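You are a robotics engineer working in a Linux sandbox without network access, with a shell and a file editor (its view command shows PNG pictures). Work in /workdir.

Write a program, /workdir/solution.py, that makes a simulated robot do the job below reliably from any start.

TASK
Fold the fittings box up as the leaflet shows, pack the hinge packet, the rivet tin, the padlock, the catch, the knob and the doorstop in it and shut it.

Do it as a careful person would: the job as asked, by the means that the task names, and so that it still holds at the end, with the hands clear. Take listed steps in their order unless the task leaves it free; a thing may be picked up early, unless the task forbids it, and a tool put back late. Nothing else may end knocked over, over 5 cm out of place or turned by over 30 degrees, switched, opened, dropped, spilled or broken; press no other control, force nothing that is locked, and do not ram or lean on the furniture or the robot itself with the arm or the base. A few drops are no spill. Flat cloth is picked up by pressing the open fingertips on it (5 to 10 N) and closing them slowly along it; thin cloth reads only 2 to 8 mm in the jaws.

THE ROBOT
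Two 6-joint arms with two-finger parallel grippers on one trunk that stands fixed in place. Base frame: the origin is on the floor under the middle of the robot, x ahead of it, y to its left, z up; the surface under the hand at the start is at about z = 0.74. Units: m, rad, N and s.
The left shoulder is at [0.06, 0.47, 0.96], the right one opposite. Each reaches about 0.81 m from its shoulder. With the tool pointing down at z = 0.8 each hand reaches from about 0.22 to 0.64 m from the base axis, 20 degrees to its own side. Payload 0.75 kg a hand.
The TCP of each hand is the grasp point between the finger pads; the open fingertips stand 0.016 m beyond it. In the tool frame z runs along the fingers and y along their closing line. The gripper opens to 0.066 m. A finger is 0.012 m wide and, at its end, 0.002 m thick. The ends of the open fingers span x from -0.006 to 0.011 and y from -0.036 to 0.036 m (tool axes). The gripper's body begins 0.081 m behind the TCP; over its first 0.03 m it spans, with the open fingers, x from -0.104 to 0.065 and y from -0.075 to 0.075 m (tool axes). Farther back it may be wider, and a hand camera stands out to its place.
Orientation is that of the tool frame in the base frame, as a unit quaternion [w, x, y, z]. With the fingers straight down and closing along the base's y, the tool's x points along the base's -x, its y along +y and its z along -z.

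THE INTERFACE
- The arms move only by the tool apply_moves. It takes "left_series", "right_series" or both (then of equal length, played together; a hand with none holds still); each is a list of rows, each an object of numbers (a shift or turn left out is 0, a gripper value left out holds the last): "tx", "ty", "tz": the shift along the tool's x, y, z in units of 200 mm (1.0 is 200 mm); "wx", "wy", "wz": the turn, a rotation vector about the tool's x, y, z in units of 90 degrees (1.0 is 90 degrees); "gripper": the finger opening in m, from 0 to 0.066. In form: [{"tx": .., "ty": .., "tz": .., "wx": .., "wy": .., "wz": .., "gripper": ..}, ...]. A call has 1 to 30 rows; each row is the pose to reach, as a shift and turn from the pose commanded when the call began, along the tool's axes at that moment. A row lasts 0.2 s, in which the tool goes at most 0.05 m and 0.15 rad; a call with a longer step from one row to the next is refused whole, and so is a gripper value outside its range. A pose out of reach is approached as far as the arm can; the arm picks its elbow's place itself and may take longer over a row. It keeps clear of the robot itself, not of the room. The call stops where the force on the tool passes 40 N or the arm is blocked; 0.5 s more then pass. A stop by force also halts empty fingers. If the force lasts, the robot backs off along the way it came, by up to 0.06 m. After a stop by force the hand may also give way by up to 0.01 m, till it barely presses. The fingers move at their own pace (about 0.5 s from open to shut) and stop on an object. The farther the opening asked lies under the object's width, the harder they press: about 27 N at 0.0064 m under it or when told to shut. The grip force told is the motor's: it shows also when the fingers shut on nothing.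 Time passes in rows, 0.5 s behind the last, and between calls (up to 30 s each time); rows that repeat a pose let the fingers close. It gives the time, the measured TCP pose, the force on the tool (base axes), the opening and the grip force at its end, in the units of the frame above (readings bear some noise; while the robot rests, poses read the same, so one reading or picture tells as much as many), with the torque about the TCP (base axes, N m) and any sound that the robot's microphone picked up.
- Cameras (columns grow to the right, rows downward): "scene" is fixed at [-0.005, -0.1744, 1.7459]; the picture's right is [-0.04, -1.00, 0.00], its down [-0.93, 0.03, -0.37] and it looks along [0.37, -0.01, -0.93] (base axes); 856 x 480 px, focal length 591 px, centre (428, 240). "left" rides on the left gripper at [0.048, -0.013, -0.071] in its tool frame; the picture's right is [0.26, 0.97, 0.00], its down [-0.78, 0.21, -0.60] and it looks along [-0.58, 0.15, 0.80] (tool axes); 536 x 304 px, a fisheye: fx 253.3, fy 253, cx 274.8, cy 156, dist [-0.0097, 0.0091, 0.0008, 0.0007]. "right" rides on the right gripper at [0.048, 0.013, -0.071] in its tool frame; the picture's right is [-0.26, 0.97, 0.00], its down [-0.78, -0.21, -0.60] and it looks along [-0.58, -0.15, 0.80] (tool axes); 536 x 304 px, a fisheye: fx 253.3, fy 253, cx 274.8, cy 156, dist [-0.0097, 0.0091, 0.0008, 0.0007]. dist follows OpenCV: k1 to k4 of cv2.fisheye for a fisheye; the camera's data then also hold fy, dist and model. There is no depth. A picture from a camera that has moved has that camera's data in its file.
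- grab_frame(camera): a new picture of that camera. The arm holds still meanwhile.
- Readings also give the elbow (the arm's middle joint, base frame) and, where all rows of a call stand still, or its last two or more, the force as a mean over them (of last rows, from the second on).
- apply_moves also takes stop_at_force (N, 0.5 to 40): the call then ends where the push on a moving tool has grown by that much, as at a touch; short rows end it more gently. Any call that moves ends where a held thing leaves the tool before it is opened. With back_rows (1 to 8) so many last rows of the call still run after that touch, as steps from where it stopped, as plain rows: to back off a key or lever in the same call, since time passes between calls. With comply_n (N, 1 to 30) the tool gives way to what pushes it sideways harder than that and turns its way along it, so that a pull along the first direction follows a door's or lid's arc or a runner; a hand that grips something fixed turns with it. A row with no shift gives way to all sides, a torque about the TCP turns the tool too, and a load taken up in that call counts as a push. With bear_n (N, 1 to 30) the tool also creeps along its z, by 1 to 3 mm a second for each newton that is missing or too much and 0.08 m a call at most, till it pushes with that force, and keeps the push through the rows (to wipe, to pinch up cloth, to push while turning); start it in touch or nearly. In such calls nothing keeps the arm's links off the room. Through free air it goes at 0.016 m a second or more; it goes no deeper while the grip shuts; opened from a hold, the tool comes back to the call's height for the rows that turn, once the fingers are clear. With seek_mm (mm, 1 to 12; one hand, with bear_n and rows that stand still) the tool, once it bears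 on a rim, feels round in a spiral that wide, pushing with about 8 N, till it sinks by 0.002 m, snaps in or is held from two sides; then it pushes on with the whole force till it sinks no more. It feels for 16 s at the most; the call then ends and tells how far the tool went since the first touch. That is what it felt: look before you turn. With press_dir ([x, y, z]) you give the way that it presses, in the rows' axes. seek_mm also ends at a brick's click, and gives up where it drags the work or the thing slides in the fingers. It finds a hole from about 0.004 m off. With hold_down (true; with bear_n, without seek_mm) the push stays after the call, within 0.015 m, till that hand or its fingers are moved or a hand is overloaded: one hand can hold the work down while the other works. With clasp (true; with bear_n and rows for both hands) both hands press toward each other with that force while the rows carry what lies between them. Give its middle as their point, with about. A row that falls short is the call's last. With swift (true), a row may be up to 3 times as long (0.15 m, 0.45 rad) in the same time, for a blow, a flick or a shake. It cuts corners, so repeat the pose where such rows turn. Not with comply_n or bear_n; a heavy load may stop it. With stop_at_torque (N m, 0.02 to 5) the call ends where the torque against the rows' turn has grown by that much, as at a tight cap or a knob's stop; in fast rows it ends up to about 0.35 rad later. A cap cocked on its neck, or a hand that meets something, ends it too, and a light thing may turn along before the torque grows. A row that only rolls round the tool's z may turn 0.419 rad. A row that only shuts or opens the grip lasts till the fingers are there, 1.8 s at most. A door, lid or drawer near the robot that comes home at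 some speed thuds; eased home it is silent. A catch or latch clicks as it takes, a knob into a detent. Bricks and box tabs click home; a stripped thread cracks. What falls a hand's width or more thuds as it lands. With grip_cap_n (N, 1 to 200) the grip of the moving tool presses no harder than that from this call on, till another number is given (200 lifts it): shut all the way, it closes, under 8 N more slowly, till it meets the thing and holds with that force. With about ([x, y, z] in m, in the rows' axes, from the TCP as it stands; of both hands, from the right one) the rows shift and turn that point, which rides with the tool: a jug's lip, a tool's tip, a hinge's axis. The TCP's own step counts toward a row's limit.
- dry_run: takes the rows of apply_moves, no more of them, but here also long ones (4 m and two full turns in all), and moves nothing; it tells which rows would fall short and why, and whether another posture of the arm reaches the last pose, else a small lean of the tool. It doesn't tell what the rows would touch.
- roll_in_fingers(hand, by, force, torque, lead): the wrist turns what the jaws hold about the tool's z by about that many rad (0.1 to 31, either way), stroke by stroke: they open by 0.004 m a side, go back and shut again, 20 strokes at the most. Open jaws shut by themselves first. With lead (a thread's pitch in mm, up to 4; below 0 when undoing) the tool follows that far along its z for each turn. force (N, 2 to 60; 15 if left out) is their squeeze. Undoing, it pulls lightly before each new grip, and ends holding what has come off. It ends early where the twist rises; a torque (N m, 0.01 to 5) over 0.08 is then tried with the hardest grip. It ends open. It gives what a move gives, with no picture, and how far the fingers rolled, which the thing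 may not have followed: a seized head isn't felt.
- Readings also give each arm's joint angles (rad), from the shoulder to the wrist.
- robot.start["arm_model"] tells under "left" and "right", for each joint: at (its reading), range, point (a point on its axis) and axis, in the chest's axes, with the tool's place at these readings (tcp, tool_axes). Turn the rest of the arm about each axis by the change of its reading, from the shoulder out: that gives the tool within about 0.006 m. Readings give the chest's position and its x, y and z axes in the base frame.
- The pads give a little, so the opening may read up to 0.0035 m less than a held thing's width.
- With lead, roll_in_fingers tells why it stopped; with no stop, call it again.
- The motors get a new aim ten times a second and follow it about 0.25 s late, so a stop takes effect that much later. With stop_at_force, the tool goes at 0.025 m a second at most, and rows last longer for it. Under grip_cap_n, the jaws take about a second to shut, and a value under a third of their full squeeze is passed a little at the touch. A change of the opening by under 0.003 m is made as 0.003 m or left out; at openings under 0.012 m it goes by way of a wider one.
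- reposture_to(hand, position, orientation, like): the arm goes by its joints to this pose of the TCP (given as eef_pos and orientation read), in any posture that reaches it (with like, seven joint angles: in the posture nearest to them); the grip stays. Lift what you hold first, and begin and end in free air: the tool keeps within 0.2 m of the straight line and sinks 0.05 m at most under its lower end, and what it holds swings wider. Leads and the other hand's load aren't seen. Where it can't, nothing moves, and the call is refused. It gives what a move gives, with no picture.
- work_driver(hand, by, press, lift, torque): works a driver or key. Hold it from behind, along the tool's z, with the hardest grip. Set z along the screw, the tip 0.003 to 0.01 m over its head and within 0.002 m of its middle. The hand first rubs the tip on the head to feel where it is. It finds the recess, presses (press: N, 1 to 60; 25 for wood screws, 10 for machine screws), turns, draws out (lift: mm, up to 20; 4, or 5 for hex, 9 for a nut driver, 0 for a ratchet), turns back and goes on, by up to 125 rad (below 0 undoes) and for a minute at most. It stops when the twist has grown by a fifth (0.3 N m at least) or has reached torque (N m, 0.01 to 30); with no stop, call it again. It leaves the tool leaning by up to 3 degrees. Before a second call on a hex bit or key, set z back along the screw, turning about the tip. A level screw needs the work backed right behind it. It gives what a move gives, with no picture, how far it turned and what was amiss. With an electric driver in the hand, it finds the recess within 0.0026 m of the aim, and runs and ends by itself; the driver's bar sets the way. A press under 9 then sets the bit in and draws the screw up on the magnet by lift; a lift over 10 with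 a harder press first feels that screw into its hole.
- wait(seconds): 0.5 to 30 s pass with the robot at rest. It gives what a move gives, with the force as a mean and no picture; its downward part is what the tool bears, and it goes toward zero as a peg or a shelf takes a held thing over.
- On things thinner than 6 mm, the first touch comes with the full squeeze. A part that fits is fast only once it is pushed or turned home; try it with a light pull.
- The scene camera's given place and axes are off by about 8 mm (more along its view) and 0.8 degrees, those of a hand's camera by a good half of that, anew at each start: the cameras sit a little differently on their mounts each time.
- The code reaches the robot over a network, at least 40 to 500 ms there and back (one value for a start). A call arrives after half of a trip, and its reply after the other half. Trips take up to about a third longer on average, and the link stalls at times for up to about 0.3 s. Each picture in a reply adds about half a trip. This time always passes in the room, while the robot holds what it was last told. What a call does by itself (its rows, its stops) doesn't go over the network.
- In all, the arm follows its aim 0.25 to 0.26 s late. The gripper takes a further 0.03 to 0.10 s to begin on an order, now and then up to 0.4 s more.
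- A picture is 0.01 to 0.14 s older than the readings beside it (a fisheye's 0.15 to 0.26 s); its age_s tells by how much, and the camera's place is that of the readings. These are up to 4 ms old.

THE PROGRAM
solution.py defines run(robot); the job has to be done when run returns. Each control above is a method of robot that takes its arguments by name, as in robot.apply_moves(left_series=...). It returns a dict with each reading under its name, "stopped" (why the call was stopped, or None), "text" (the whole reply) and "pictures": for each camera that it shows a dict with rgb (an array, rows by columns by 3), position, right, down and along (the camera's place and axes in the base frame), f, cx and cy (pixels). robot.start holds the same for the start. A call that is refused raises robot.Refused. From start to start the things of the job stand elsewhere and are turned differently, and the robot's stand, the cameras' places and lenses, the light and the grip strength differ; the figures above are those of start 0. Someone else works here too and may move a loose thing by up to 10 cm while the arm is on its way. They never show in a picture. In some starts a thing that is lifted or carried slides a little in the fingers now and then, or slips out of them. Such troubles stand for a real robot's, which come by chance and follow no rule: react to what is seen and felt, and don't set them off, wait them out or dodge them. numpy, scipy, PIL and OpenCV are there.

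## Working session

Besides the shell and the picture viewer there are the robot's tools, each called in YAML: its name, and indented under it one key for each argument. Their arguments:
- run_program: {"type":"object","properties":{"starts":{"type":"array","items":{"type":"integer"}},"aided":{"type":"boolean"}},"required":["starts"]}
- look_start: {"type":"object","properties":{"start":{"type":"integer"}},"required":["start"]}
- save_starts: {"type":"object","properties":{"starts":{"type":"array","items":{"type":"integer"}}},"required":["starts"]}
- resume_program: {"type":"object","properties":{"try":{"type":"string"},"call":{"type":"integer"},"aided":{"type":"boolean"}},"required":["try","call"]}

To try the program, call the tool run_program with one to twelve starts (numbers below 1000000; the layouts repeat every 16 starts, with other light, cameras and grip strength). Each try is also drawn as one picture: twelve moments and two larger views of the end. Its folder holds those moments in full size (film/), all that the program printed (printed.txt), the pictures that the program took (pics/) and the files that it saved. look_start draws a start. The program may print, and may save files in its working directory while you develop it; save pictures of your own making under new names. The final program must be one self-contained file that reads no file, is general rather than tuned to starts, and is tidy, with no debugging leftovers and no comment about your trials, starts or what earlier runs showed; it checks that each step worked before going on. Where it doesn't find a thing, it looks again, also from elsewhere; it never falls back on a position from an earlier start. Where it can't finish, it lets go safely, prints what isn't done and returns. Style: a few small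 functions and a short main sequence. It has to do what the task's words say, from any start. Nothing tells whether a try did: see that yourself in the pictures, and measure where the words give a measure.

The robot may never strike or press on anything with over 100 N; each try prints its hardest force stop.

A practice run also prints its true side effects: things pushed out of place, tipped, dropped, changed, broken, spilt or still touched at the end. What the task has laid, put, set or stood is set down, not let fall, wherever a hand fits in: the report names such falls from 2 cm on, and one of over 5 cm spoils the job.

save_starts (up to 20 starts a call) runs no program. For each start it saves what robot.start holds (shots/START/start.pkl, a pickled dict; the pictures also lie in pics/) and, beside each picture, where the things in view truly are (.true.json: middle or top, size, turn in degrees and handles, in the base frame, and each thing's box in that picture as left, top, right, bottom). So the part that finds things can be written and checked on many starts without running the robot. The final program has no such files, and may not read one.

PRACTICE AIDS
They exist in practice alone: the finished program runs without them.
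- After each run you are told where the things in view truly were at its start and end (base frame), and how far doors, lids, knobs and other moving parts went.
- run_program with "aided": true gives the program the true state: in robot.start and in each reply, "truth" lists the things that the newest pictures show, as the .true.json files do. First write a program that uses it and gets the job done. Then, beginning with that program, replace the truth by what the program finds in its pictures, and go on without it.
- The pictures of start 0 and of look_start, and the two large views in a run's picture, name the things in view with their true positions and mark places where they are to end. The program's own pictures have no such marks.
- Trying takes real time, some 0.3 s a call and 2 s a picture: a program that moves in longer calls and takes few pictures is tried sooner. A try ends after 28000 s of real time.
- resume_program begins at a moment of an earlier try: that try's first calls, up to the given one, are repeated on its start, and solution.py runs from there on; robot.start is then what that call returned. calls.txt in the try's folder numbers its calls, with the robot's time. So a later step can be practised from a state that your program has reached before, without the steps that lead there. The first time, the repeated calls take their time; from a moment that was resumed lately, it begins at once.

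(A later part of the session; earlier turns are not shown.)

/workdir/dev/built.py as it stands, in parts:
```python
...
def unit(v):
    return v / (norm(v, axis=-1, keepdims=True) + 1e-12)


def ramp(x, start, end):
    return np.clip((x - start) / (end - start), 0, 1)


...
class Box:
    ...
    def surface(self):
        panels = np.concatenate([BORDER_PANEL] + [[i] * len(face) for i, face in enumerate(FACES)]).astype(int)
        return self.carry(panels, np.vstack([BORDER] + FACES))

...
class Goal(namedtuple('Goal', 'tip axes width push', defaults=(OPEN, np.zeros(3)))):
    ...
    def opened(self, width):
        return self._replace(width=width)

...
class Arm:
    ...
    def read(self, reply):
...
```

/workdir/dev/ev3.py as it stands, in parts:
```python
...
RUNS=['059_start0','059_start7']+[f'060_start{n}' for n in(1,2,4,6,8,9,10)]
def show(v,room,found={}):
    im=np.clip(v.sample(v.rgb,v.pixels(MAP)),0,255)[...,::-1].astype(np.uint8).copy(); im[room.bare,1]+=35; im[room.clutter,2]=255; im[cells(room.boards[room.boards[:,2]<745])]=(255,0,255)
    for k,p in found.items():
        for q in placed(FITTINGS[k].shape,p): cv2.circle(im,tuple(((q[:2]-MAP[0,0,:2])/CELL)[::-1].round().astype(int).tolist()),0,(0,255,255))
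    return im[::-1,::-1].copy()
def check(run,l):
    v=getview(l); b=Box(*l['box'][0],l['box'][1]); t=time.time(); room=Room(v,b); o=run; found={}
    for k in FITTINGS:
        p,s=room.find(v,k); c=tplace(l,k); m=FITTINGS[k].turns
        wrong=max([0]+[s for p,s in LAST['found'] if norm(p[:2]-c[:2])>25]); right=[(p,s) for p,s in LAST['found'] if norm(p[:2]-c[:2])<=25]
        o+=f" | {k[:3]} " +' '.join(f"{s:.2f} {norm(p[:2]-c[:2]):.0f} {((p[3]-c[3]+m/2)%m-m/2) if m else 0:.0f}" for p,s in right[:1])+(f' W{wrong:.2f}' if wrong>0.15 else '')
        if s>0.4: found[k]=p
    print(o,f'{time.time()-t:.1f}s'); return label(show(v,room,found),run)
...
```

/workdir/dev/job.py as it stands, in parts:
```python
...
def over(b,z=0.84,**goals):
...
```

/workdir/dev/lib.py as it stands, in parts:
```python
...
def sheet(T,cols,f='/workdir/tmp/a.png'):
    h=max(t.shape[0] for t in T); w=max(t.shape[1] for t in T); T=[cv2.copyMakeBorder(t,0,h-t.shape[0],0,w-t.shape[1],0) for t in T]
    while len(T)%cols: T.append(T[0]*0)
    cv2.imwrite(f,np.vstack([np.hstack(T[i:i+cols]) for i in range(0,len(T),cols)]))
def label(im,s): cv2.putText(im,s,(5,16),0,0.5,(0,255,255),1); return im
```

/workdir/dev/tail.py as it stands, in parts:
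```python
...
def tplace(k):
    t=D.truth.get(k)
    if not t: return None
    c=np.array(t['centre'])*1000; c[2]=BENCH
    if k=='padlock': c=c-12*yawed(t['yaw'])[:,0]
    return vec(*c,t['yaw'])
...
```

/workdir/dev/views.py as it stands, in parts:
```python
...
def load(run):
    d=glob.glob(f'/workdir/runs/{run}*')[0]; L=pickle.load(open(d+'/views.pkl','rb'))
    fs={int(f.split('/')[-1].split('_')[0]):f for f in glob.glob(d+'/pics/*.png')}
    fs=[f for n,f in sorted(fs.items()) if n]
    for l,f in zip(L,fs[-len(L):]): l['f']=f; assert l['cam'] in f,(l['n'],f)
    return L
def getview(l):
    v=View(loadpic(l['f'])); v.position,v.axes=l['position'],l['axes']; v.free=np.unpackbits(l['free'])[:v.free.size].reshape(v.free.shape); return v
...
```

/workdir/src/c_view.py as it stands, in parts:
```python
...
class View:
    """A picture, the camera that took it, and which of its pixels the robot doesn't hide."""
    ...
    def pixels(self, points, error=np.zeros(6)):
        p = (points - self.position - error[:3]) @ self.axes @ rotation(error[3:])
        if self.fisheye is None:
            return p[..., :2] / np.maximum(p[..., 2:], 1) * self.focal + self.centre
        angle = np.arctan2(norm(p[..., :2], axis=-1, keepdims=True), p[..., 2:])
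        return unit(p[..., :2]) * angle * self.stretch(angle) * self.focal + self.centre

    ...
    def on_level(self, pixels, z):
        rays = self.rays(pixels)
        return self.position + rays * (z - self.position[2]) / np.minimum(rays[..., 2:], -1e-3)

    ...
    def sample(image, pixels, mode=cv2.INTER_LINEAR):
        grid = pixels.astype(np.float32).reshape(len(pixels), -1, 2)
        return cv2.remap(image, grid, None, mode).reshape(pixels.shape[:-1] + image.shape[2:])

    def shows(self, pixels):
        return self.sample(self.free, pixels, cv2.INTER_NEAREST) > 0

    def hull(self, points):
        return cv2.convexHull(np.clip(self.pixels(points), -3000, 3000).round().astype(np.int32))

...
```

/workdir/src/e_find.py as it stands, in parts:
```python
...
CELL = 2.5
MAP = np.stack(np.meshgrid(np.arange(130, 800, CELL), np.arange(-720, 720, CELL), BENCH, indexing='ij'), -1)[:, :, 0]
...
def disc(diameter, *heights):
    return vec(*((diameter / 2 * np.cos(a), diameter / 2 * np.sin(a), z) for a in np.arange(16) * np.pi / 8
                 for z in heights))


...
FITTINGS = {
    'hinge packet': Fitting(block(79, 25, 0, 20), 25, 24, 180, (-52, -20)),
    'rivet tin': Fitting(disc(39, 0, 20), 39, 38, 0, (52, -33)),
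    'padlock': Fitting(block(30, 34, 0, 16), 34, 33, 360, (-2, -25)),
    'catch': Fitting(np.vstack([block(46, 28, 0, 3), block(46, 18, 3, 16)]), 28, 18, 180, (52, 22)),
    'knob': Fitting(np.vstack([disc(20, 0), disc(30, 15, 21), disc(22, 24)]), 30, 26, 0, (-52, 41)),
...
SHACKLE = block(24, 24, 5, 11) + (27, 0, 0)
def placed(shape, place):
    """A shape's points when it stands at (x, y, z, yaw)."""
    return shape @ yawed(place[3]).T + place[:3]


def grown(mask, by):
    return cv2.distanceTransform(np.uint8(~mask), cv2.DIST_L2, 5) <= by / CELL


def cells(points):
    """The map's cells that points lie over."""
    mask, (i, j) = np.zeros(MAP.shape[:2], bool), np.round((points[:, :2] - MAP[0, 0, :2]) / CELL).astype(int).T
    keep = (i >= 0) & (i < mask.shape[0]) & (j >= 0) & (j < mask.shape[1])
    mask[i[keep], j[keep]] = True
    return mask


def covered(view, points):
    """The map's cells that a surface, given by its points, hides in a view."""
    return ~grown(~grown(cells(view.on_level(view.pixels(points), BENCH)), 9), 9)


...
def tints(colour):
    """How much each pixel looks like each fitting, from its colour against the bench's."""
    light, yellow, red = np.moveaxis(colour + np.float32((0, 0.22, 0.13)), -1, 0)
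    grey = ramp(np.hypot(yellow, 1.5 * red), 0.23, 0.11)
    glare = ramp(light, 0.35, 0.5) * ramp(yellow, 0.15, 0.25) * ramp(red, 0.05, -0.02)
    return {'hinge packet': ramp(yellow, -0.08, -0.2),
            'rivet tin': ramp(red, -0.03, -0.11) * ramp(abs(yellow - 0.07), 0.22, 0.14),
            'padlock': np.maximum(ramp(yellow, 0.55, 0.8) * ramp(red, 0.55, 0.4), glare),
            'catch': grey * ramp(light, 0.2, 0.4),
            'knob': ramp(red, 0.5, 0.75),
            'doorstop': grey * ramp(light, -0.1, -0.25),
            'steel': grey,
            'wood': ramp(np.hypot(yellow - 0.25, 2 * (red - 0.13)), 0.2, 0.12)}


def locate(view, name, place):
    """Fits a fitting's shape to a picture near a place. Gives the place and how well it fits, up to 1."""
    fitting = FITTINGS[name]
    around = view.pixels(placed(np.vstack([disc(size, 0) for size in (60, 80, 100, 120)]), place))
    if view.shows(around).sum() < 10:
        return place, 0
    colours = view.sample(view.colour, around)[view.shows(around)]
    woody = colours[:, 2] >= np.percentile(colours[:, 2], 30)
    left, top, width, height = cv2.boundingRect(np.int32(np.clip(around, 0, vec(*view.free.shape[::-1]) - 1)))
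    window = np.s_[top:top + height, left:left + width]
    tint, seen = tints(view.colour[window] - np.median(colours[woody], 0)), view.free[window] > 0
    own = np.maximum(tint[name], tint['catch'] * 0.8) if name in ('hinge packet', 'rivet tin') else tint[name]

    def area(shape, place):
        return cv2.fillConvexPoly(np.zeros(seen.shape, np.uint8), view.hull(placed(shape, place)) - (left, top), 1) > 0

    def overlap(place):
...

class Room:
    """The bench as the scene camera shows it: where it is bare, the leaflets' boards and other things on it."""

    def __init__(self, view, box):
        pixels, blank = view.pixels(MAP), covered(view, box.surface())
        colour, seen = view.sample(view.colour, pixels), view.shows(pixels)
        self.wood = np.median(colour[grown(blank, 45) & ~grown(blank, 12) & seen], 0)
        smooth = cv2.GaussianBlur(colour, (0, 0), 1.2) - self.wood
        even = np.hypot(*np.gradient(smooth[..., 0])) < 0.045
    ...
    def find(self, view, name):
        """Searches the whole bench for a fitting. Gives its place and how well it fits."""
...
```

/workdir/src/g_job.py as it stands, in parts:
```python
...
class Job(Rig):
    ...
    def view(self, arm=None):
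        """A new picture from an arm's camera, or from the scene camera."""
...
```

View /workdir/tmp/a.png

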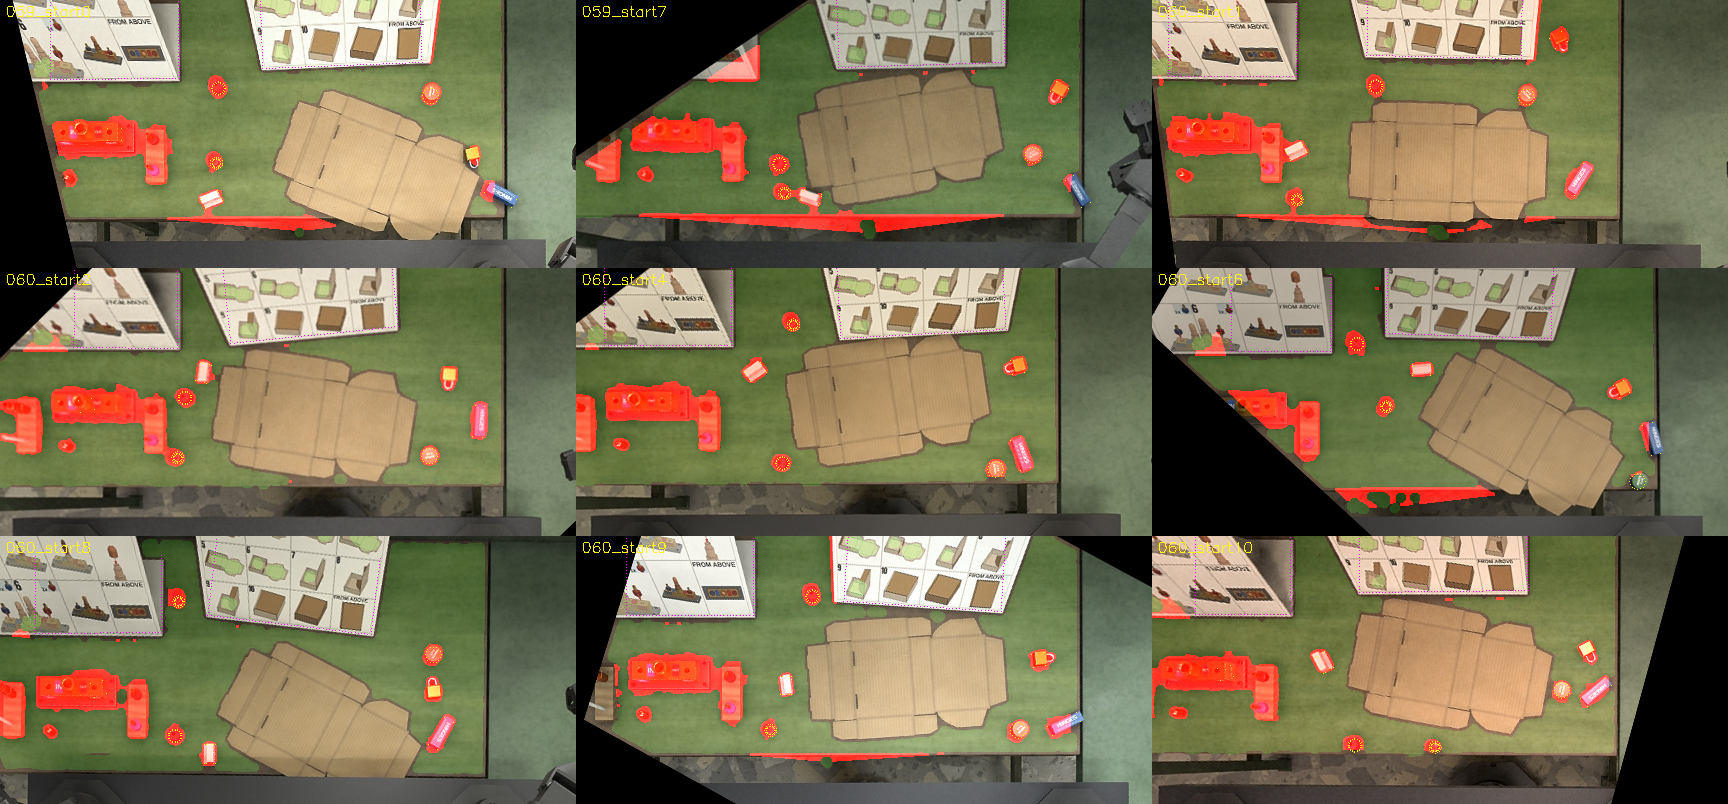

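```bash
cd /workdir && cat > dev/t.py <<'E'
from ev3 import *
T=[]
for r in RUNS:
    L=load(r); l=[l for l in L if l['cam']=='scene'][2]; v=getview(l); room=Room(v,Box(*l['box'][0]))
    room.find(v,'padlock'); c=tplace(l,'padlock'); F=sorted(LAST['found'],key=lambda f:norm(f[0][:2]-c[:2]))
    for p,s in (F[0],max(F[1:],key=lambda f:f[1])):
        x0,y0=(v.pixels(p[:3])-24).astype(int); x0=max(x0,0); im=cv2.resize(v.rgb[y0:y0+48,x0:x0+48,::-1].astype(np.uint8),None,fx=4,fy=4,interpolation=cv2.INTER_CUBIC)
        T.append(label(im,f'{s:.2f}')); px=v.pixels(p[:3]+UP*16+disc(14,0)); print(r,round(s,2),(v.sample(v.colour,px)-room.wood).mean(0),v.sample(v.rgb,px).mean(0))
sheet(T,6)
E
python3 dev/t.py
```

```text
059_start0 0.47 [ 0.62  0.62 -0.02] [254.35 222.75  93.72]
059_start0 0.54 [-0.48  0.71  0.19] [87.34 62.89 26.08]
059_start7 0.8 [0.52 0.88 0.09] [175.79 142.25  46.23]
059_start7 0.68 [-0.43  0.74  0.16] [63.84 47.76 16.55]
060_start1 0.72 [-0.22  1.03  0.09] [93.44 67.13 14.44]
060_start1 0.55 [-0.38  0.85  0.21] [89.26 58.95 20.25]
060_start2 0.28 [ 0.7   0.44 -0.07] [247.01 224.68 109.61]
060_start2 0.65 [-0.25  0.93  0.21] [105.06  71.96  25.08]
060_start4 0.75 [0.47 0.88 0.08] [204.37 155.89  47.37]
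060_start4 0.54 [-0.32  0.7   0.17] [95.28 67.65 27.2 ]
060_start6 0.73 [0.6  0.86 0.09] [198.08 153.65  51.5 ]
060_start6 0.69 [-0.4   1.01  0.21] [70.91 48.42 13.77]
060_start8 0.52 [ 0.85  0.49 -0.05] [248.39 228.96 107.83]
060_start8 0.69 [-0.21  0.89  0.18] [87.42 63.33 20.51]
060_start9 0.71 [0.43 0.85 0.08] [224.73 183.19  65.12]
060_start9 0.7 [-0.43  0.84  0.2 ] [93.91 68.76 26.6 ]
060_start10 0.42 [ 0.66 -0.   -0.24] [253.96 253.99 177.05]
060_start10 0.5 [-0.59  0.76  0.18] [76.82 48.41 15.99]
```

View /workdir/tmp/a.png

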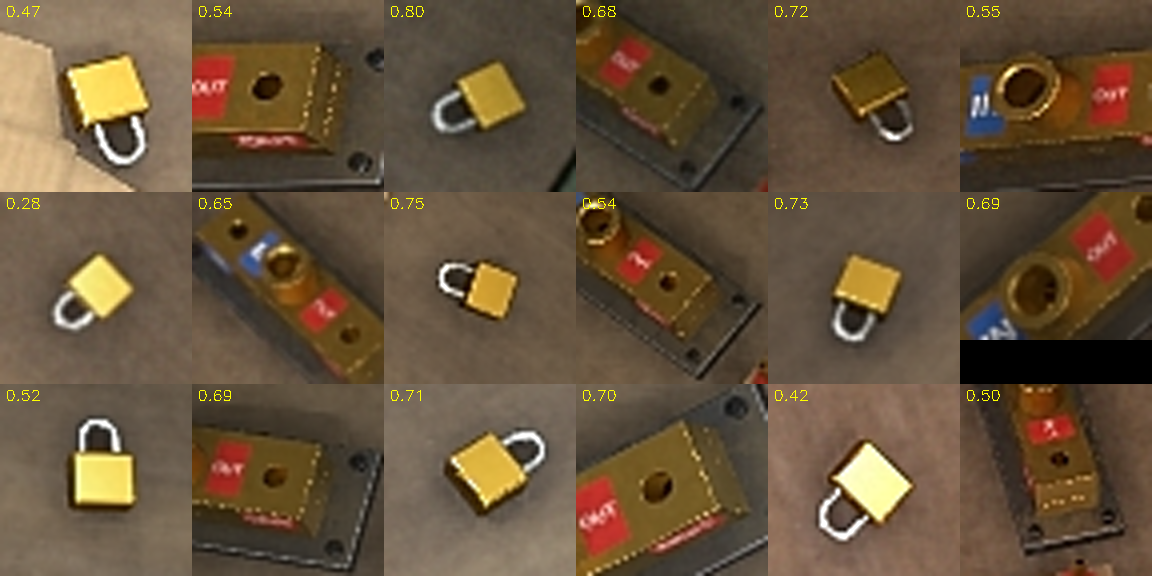

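```bash
cd /workdir && python3 - <<'E'
p='/workdir/src/e_find.py'; s=open(p).read()
s=s.replace('''    glare = ramp(light, 0.35, 0.5) * ramp(yellow, 0.15, 0.25) * ramp(red, 0.05, -0.02)
''','')
s=s.replace("np.maximum(ramp(yellow, 0.55, 0.8) * ramp(red, 0.55, 0.4), glare)","ramp(yellow - 2.6 * red, 0.15, 0.35) * ramp(yellow + 0.6 * light, 0.38, 0.52)")
i=s.index('class Room:')
s=s[:i]+'''def opened(mask, by):
    """A mask without its parts that are narrower than twice some length."""
    return grown(~grown(~mask, by), by)


def find_boards(white):
    """Points on each leaflet's board and stand. A board leans back by 30 degrees from its lower edge."""
    sheets = np.uint8(grown(~grown(~grown(white, 3), 7), 11))
    for outline in cv2.findContours(sheets, cv2.RETR_EXTERNAL, cv2.CHAIN_APPROX_NONE)[0]:
        if cv2.contourArea(outline) * CELL ** 2 < 8000:
            continue
        corners = MAP[tuple(cv2.approxPolyDP(cv2.convexHull(outline), 2, True)[:, 0, ::-1].T)]
        edges = [(a, b) for a, b in zip(corners, np.roll(corners, -1, 0)) if abs(unit(b - a)[1]) > 0.9]
        a, b = min(edges, key=lambda edge: (edge[0] + edge[1])[0] - norm(edge[1] - edge[0]) / 2, default=corners[:2])
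        along = unit(b - a)
        back = np.cross(along, UP) * np.sign(along[1])
        foot = np.linspace(a - 5 * along, b + 5 * along, int(norm(b - a) / 8) + 2)
        yield from (foot + back * d + UP * 1.73 * d for d in range(0, 155, 4))
        yield from (foot[[0, -1]] + back * d + UP * z for d in range(0, 200, 8) for z in range(0, int(1.7 * d), 8))


class Room:
    """The bench as a picture shows it: where it is bare, the leaflets' boards and the clutter of other things."""

    def __init__(self, view, box):
        pixels, card = view.pixels(MAP), covered(view, box.surface())
        colour, seen = view.sample(view.colour, pixels), view.shows(pixels)
        self.view, self.wood = view, np.median(colour[grown(card, 60) & ~grown(card, 12) & seen], 0)
        light, yellow, red = cv2.split(cv2.GaussianBlur(colour, (0, 0), 1.2) - self.wood)
        white = seen & (light > 0.1) & (np.hypot(yellow + 0.2, 2 * red + 0.24) < 0.12)
        self.boards = np.vstack([MAP[-1, -1], *find_boards(white)])
        self.hidden = ~seen | covered(view, self.boards)
        plain = (np.hypot(*np.gradient(light)) < 0.045) & (np.hypot(yellow, 2 * red) < 0.13)
        _, patches, sizes, _ = cv2.connectedComponentsWithStats(np.uint8(opened(plain & ~self.hidden & ~card, 12)))
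        self.bare = (patches > 0) & (sizes[patches, cv2.CC_STAT_AREA] * CELL ** 2 > 8000)
        outline = cv2.convexHull(np.argwhere(self.bare)[:, ::-1])
        self.bench = cv2.fillConvexPoly(np.zeros(seen.shape, np.uint8), outline, 1) > 0
        self.clutter = opened(~(plain | grown(card | self.hidden, 10) | grown(~self.bench, 8)), 4)

    def solids(self, places):
        """Points on the boards and on all clutter but the fittings at these places."""
        fittings = [covered(self.view, placed(footprint(name), place)) for name, place in places.items()]
        others = opened(self.clutter & ~grown(np.any([self.clutter & False, *fittings], 0), 12), 5)
        feet = MAP[::3, ::3][others[::3, ::3]]
        points = np.vstack([feet + UP * z for z in (8, 22, 36, 50)] + [self.boards[:1]])
        behind = self.view.on_level(self.view.pixels(points), BENCH)
        return np.vstack([self.boards, points[View.sample(np.uint8(others), cell(behind)[:, ::-1]) > 0]])

    def find(self, name):
        """Searches the whole bench for a fitting. Gives its place and how well it fits."""
        colour = self.view.sample(self.view.colour, self.view.pixels(MAP + UP * 15)) - self.wood
        colour[..., 0] -= cv2.medianBlur(np.uint8(np.clip(colour[..., 0] * 80 + 128, 0, 255)), 41) / 80 - 1.6
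        crowd = np.float32(self.clutter)
        crowd = (cv2.boxFilter(crowd, -1, (41, 41), normalize=False) - cv2.boxFilter(crowd, -1, (21, 21), normalize=False)) / 1240
        hope = cv2.GaussianBlur(tints(colour)[name] * ~self.hidden, (0, 0), 4) * (1 - crowd) * grown(self.bench, 20)
        found = [(None, 0)]
        for _ in range(4):
            peak = np.unravel_index(hope.argmax(), hope.shape)
            if hope[peak] > 0.1:
                place, score = locate(self.view, name, vec(*MAP[peak], 0))
                found.append((place, score * (1 - crowd[peak])))
            hope[grown(cells(MAP[peak][None]), 35)] = 0
        dbg(found=found[1:])
        return max(found, key=lambda pair: pair[1])
'''
s=s.replace('''def cells(points):
    """The map's cells that points lie over."""
    mask, (i, j) = np.zeros(MAP.shape[:2], bool), np.round((points[:, :2] - MAP[0, 0, :2]) / CELL).astype(int).T
''','''def footprint(name):
    """Points that fill a fitting."""
    shape = np.vstack([FITTINGS[name].shape] + [SHACKLE] * (name == 'padlock'))
    return np.vstack([shape * t + corner * (1 - t) for corner in shape[::1 + len(shape) // 9] for t in (0.15, 0.3, 0.5, 1)])


def cell(points):
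    return np.round((points[:, :2] - MAP[0, 0, :2]) / CELL).astype(int)


def cells(points):
    """The map's cells that points lie over."""
    mask, (i, j) = np.zeros(MAP.shape[:2], bool), cell(points).T
''')
open(p,'w').write(s)
p='/workdir/dev/ev3.py'; s=open(p).read()
s=s.replace("room.find(v,k)","room.find(k)").replace("im[room.clutter,2]=255;","im[room.clutter,0]=200; im[grown(cells(room.solids(found)[len(room.boards):]),3),2]=255;")
open(p,'w').write(s)
E
python3 dev/ev3.py
```

```text
059_start0 | hin 0.93 4 2 W0.20 | riv  | pad 0.59 3 -2 W0.23 | cat 0.84 3 4 | kno 0.88 2 0 W0.42 | doo 0.86 2 0 0.4s
059_start7 | hin 0.91 4 1 W0.18 | riv  | pad 0.67 4 0 W0.19 | cat 0.84 8 0 W0.18 | kno 0.75 8 0 W0.37 | doo 0.81 8 0 0.3s
060_start1 | hin 0.75 9 -1 W0.18 | riv 0.86 11 0 | pad 0.59 11 5 W0.21 | cat 0.73 10 0 W0.38 | kno 0.88 12 0 W0.31 | doo 0.82 12 0 W0.19 0.3s
060_start2 | hin 0.80 2 -1 W0.15 | riv  | pad 0.74 2 -2 W0.19 | cat 0.72 1 7 W0.41 | kno 0.74 3 0 W0.33 | doo 0.71 3 0 W0.48 0.3s
060_start4 | hin 0.72 10 2 W0.19 | riv  | pad 0.57 9 0 W0.17 | cat 0.88 8 1 W0.50 | kno 0.83 5 0 W0.39 | doo 0.77 7 0 W0.35 0.3s
060_start6 | hin 0.81 6 3 | riv  | pad 0.60 5 5 W0.28 | cat 0.81 8 -5 | kno 0.75 10 0 W0.40 | doo 0.85 10 0 W0.38 0.3s
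060_start8 | hin 0.76 5 -1 W0.17 | riv  | pad 0.73 6 -4 W0.21 | cat 0.75 5 0 W0.21 | kno 0.82 9 0 W0.41 | doo 0.88 6 0 W0.38 0.3s
060_start9 | hin 0.78 1 -1 W0.17 | riv  | pad 0.59 2 9 W0.19 | cat 0.77 1 -7 W0.41 | kno 0.86 2 0 W0.44 | doo 0.89 1 0 W0.15 0.3s
060_start10 | hin 0.69 3 0 W0.26 | riv  | pad 0.62 5 3 W0.16 | cat 0.82 4 2 W0.31 | kno 0.76 2 0 W0.33 | doo 0.78 2 0 W0.63 0.3s
```

View /workdir/tmp/a.png

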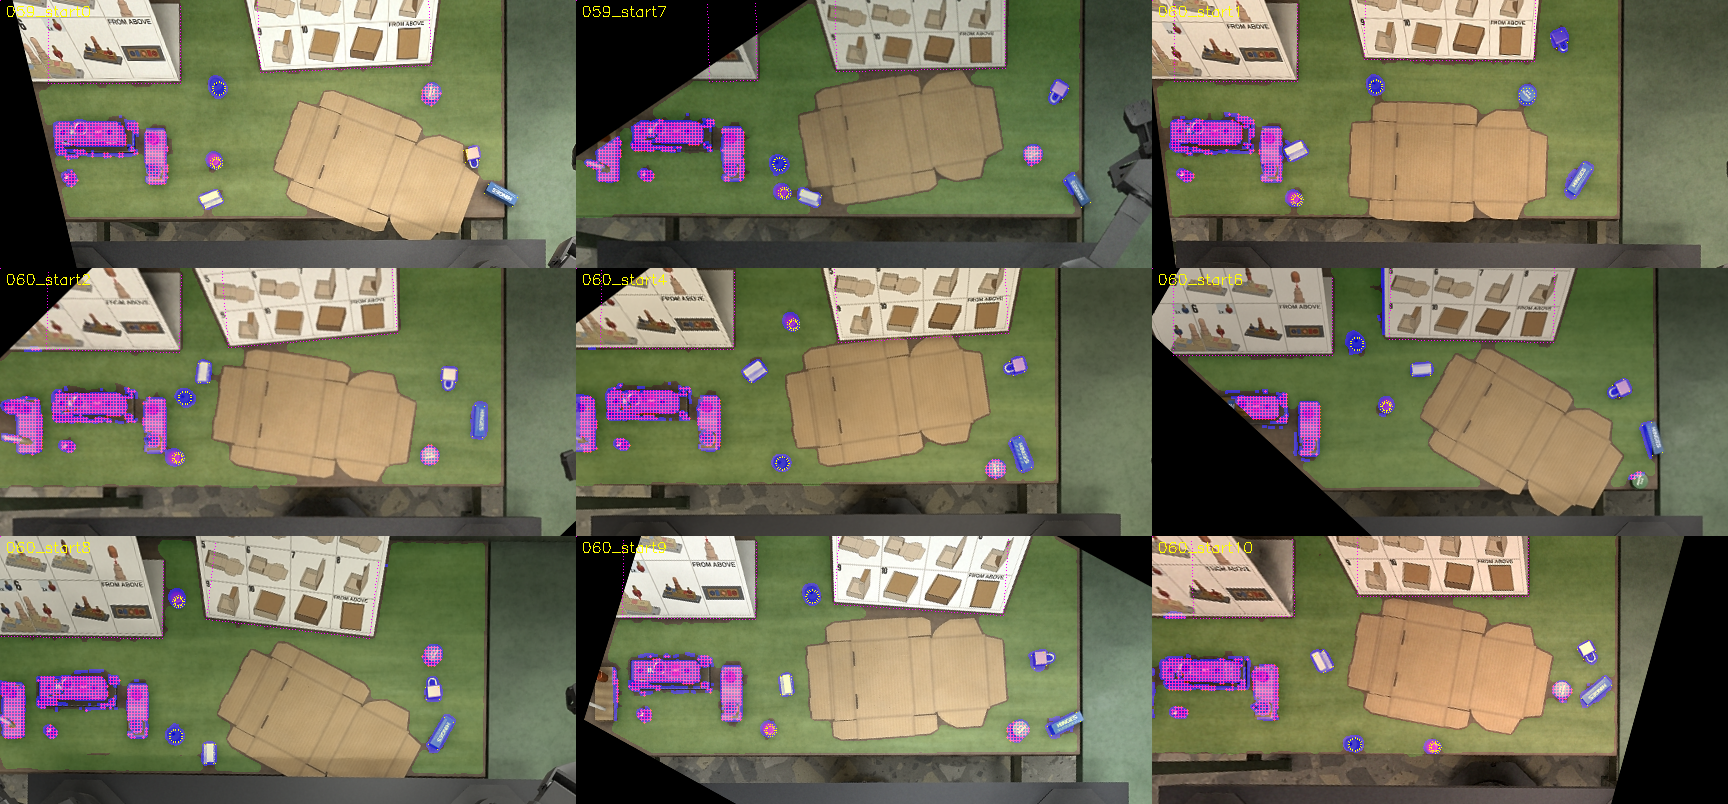

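```bash
cd /workdir && python3 - <<'E'
p='/workdir/src/e_find.py'; s=open(p).read()
s=s.replace('''        crowd = np.float32(self.clutter)
        crowd = (cv2.boxFilter(crowd, -1, (41, 41), normalize=False) - cv2.boxFilter(crowd, -1, (21, 21), normalize=False)) / 1240
        hope = cv2.GaussianBlur(tints(colour)[name] * ~self.hidden, (0, 0), 4) * (1 - crowd) * grown(self.bench, 20)
''','''        tint = tints(colour)[name] * ~self.hidden
        crowd = around(np.maximum(self.clutter, 0.5 * (~self.bench | self.hidden)))
        hope = (cv2.GaussianBlur(tint, (0, 0), 4) - around(tint)) * (1 - crowd) * grown(self.bench, 25)
''')
s=s.replace('''def find_boards(''','''def around(image):
    """The mean of a map between 25 and 50 mm from each cell."""
    outer, inner = (cv2.blur(np.float32(image), (size, size)) for size in (41, 21))
    return (41 ** 2 * outer - 21 ** 2 * inner) / (41 ** 2 - 21 ** 2)


def find_boards(''')
s=s.replace('''        along = unit(b - a)
        back = np.cross(along, UP) * np.sign(along[1])
        foot = np.linspace(a - 5 * along, b + 5 * along, int(norm(b - a) / 8) + 2)
''','''        a, b = sorted((a, b), key=lambda end: abs(end[1]))
        along = unit(b - a)
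        back = np.cross(along, UP) * np.sign(along[1])
        foot = np.linspace(a - 5 * along, a + (max(norm(b - a), 418) + 5) * along, 54)
''')
s=s.replace("    around = view.pixels(","    ring = view.pixels(").replace("view.shows(around)","view.shows(ring)").replace("view.colour, around)","view.colour, ring)").replace("np.clip(around,","np.clip(ring,")
open(p,'w').write(s)
E
python3 dev/ev3.py; cat > dev/ev4.py <<'E'
from ev3 import *
T=[]; rng=np.random.default_rng(0)
for r in RUNS:
    L=load(r); S=[i for i,l in enumerate(L) if l['cam']=='scene']; o=r
    for l in L[S[2]+1:]:
        if l['cam']=='scene': continue
        tip=l['arms'][l['cam']]['tip']; k=min(FITTINGS,key=lambda k:norm(tplace(l,k)[:2]-tip[:2])); c=tplace(l,k); v=getview(l); m=FITTINGS[k].turns
        R=[locate(v,k,c+np.r_[rng.normal(0,8,2),0,40]) for _ in range(4)]; p,s=R[0]; P=np.array([p for p,_ in R])
        o+=f" | {k[:3]} {min(s for _,s in R):.2f} {norm(p[:2]-c[:2]):.0f}~{np.ptp(P[:,:2],axis=0).max():.0f} {max(abs((P[:,3]-c[3]+m/2)%m-m/2)) if m else 0:.0f}"
        im=v.rgb[...,::-1].astype(np.uint8).copy(); cv2.polylines(im,[v.hull(placed(FITTINGS[k].shape,p))],True,(0,255,0),1)
        x0,y0=np.clip(v.pixels(p[:3]+UP*10)-(90,70),0,(536-180,304-140)).astype(int); T.append(label(im[y0:y0+140,x0:x0+180].copy(),f'{s:.2f}'))
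    print(o)
sheet(T,9)
E
python3 dev/ev4.py
```

```text
059_start0 | hin 0.59 4 2 W0.20 | riv 0.82 4 0 | pad 0.59 3 -2 W0.23 | cat 0.81 4 2 | kno 0.88 2 0 W0.42 | doo 0.86 2 0 W0.23 0.3s
059_start7 | hin 0.71 4 1 W0.18 | riv 0.85 7 0 | pad 0.67 4 0 W0.16 | cat 0.83 8 2 W0.18 | kno 0.75 8 0 W0.37 | doo 0.81 8 0 W0.35 0.3s
060_start1 | hin 0.75 9 -1 W0.18 | riv 0.86 11 0 | pad 0.59 11 5 W0.20 | cat 0.73 10 0 | kno 0.84 12 0 W0.31 | doo 0.82 12 0 0.3s
060_start2 | hin 0.80 2 -1 W0.15 | riv 0.94 0 0 | pad 0.74 2 -2 W0.19 | cat 0.72 1 7 W0.46 | kno 0.74 3 0 W0.33 | doo 0.71 3 0 W0.34 0.3s
060_start4 | hin 0.72 10 2 W0.19 | riv 0.78 8 0 | pad 0.57 9 0 W0.17 | cat 0.88 8 1 W0.20 | kno 0.83 5 0 W0.39 | doo 0.77 7 0 W0.46 0.3s
060_start6 | hin 0.64 6 3 W0.16 | riv 0.59 7 0 | pad 0.60 5 5 W0.28 | cat 0.81 8 -5 | kno 0.75 10 0 W0.40 | doo 0.85 10 0 W0.38 0.3s
060_start8 | hin 0.76 5 -1 W0.17 | riv 0.81 5 0 | pad 0.73 6 -4 W0.21 | cat 0.72 7 -10 | kno 0.75 9 0 W0.41 | doo 0.88 6 0 W0.38 0.3s
060_start9 | hin 0.77 1 0 W0.17 | riv 0.79 0 0 | pad 0.59 2 9 W0.19 | cat 0.77 1 -7 W0.26 | kno 0.86 2 0 W0.44 | doo 0.89 1 0 W0.38 0.3s
060_start10 | hin 0.69 3 0 W0.26 | riv 0.88 1 0 W0.24 | pad 0.62 5 3 | cat 0.82 4 2 W0.25 | kno 0.63 2 0 W0.33 | doo 0.66 1 0 W0.45 0.3s
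059_start0 | hin 0.94 3~0 0 | riv 0.95 5~0 0 | pad 0.77 4~2 8 | cat 0.90 3~1 1 | kno 0.90 2~0 0 | doo 0.98 1~1 0
059_start7 | hin 0.88 4~1 1 | riv 0.91 6~1 0 | pad 0.78 5~2 4 | cat 0.88 7~1 1 | kno 0.90 7~1 0 | doo 0.98 8~0 0
060_start1 | hin 0.95 7~1 1 | riv 0.95 11~1 0 | pad 0.76 12~1 5 | cat 0.85 13~1 4 | kno 0.90 9~1 0 | doo 0.97 12~1 0
060_start2 | hin 0.94 1~1 0 | riv 0.95 1~1 0 | pad 0.83 3~1 2 | cat 0.81 2~0 2 | kno 0.90 1~0 0 | doo 0.98 1~0 0
060_start4 | hin 0.91 9~1 0 | riv 0.91 8~1 0 | pad 0.82 8~1 3 | cat 0.92 7~1 1 | kno 0.92 8~1 0 | doo 0.96 8~1 0
060_start6 | hin 0.91 7~0 1 | riv 0.94 8~1 0 | pad 0.82 9~2 2 | cat 0.53 10~9 12 | kno 0.93 9~1 0 | doo 0.98 9~0 0
060_start8 | hin 0.94 7~1 1 | riv 0.96 7~0 0 | pad 0.84 4~1 1 | cat 0.70 10~4 3 | kno 0.97 8~1 0 | doo 0.96 4~1 0
060_start9 | hin 0.95 4~1 0 | riv 0.95 2~0 0 | pad 0.82 3~2 3 | cat 0.87 1~1 1 | kno 0.90 1~0 0 | doo 0.99 2~0 0
060_start10 | hin 0.92 3~1 1 | riv 0.95 5~0 0 | pad 0.83 2~2 2 | cat 0.91 4~1 1 | kno 0.81 3~1 0 | doo 0.98 1~0 0
```

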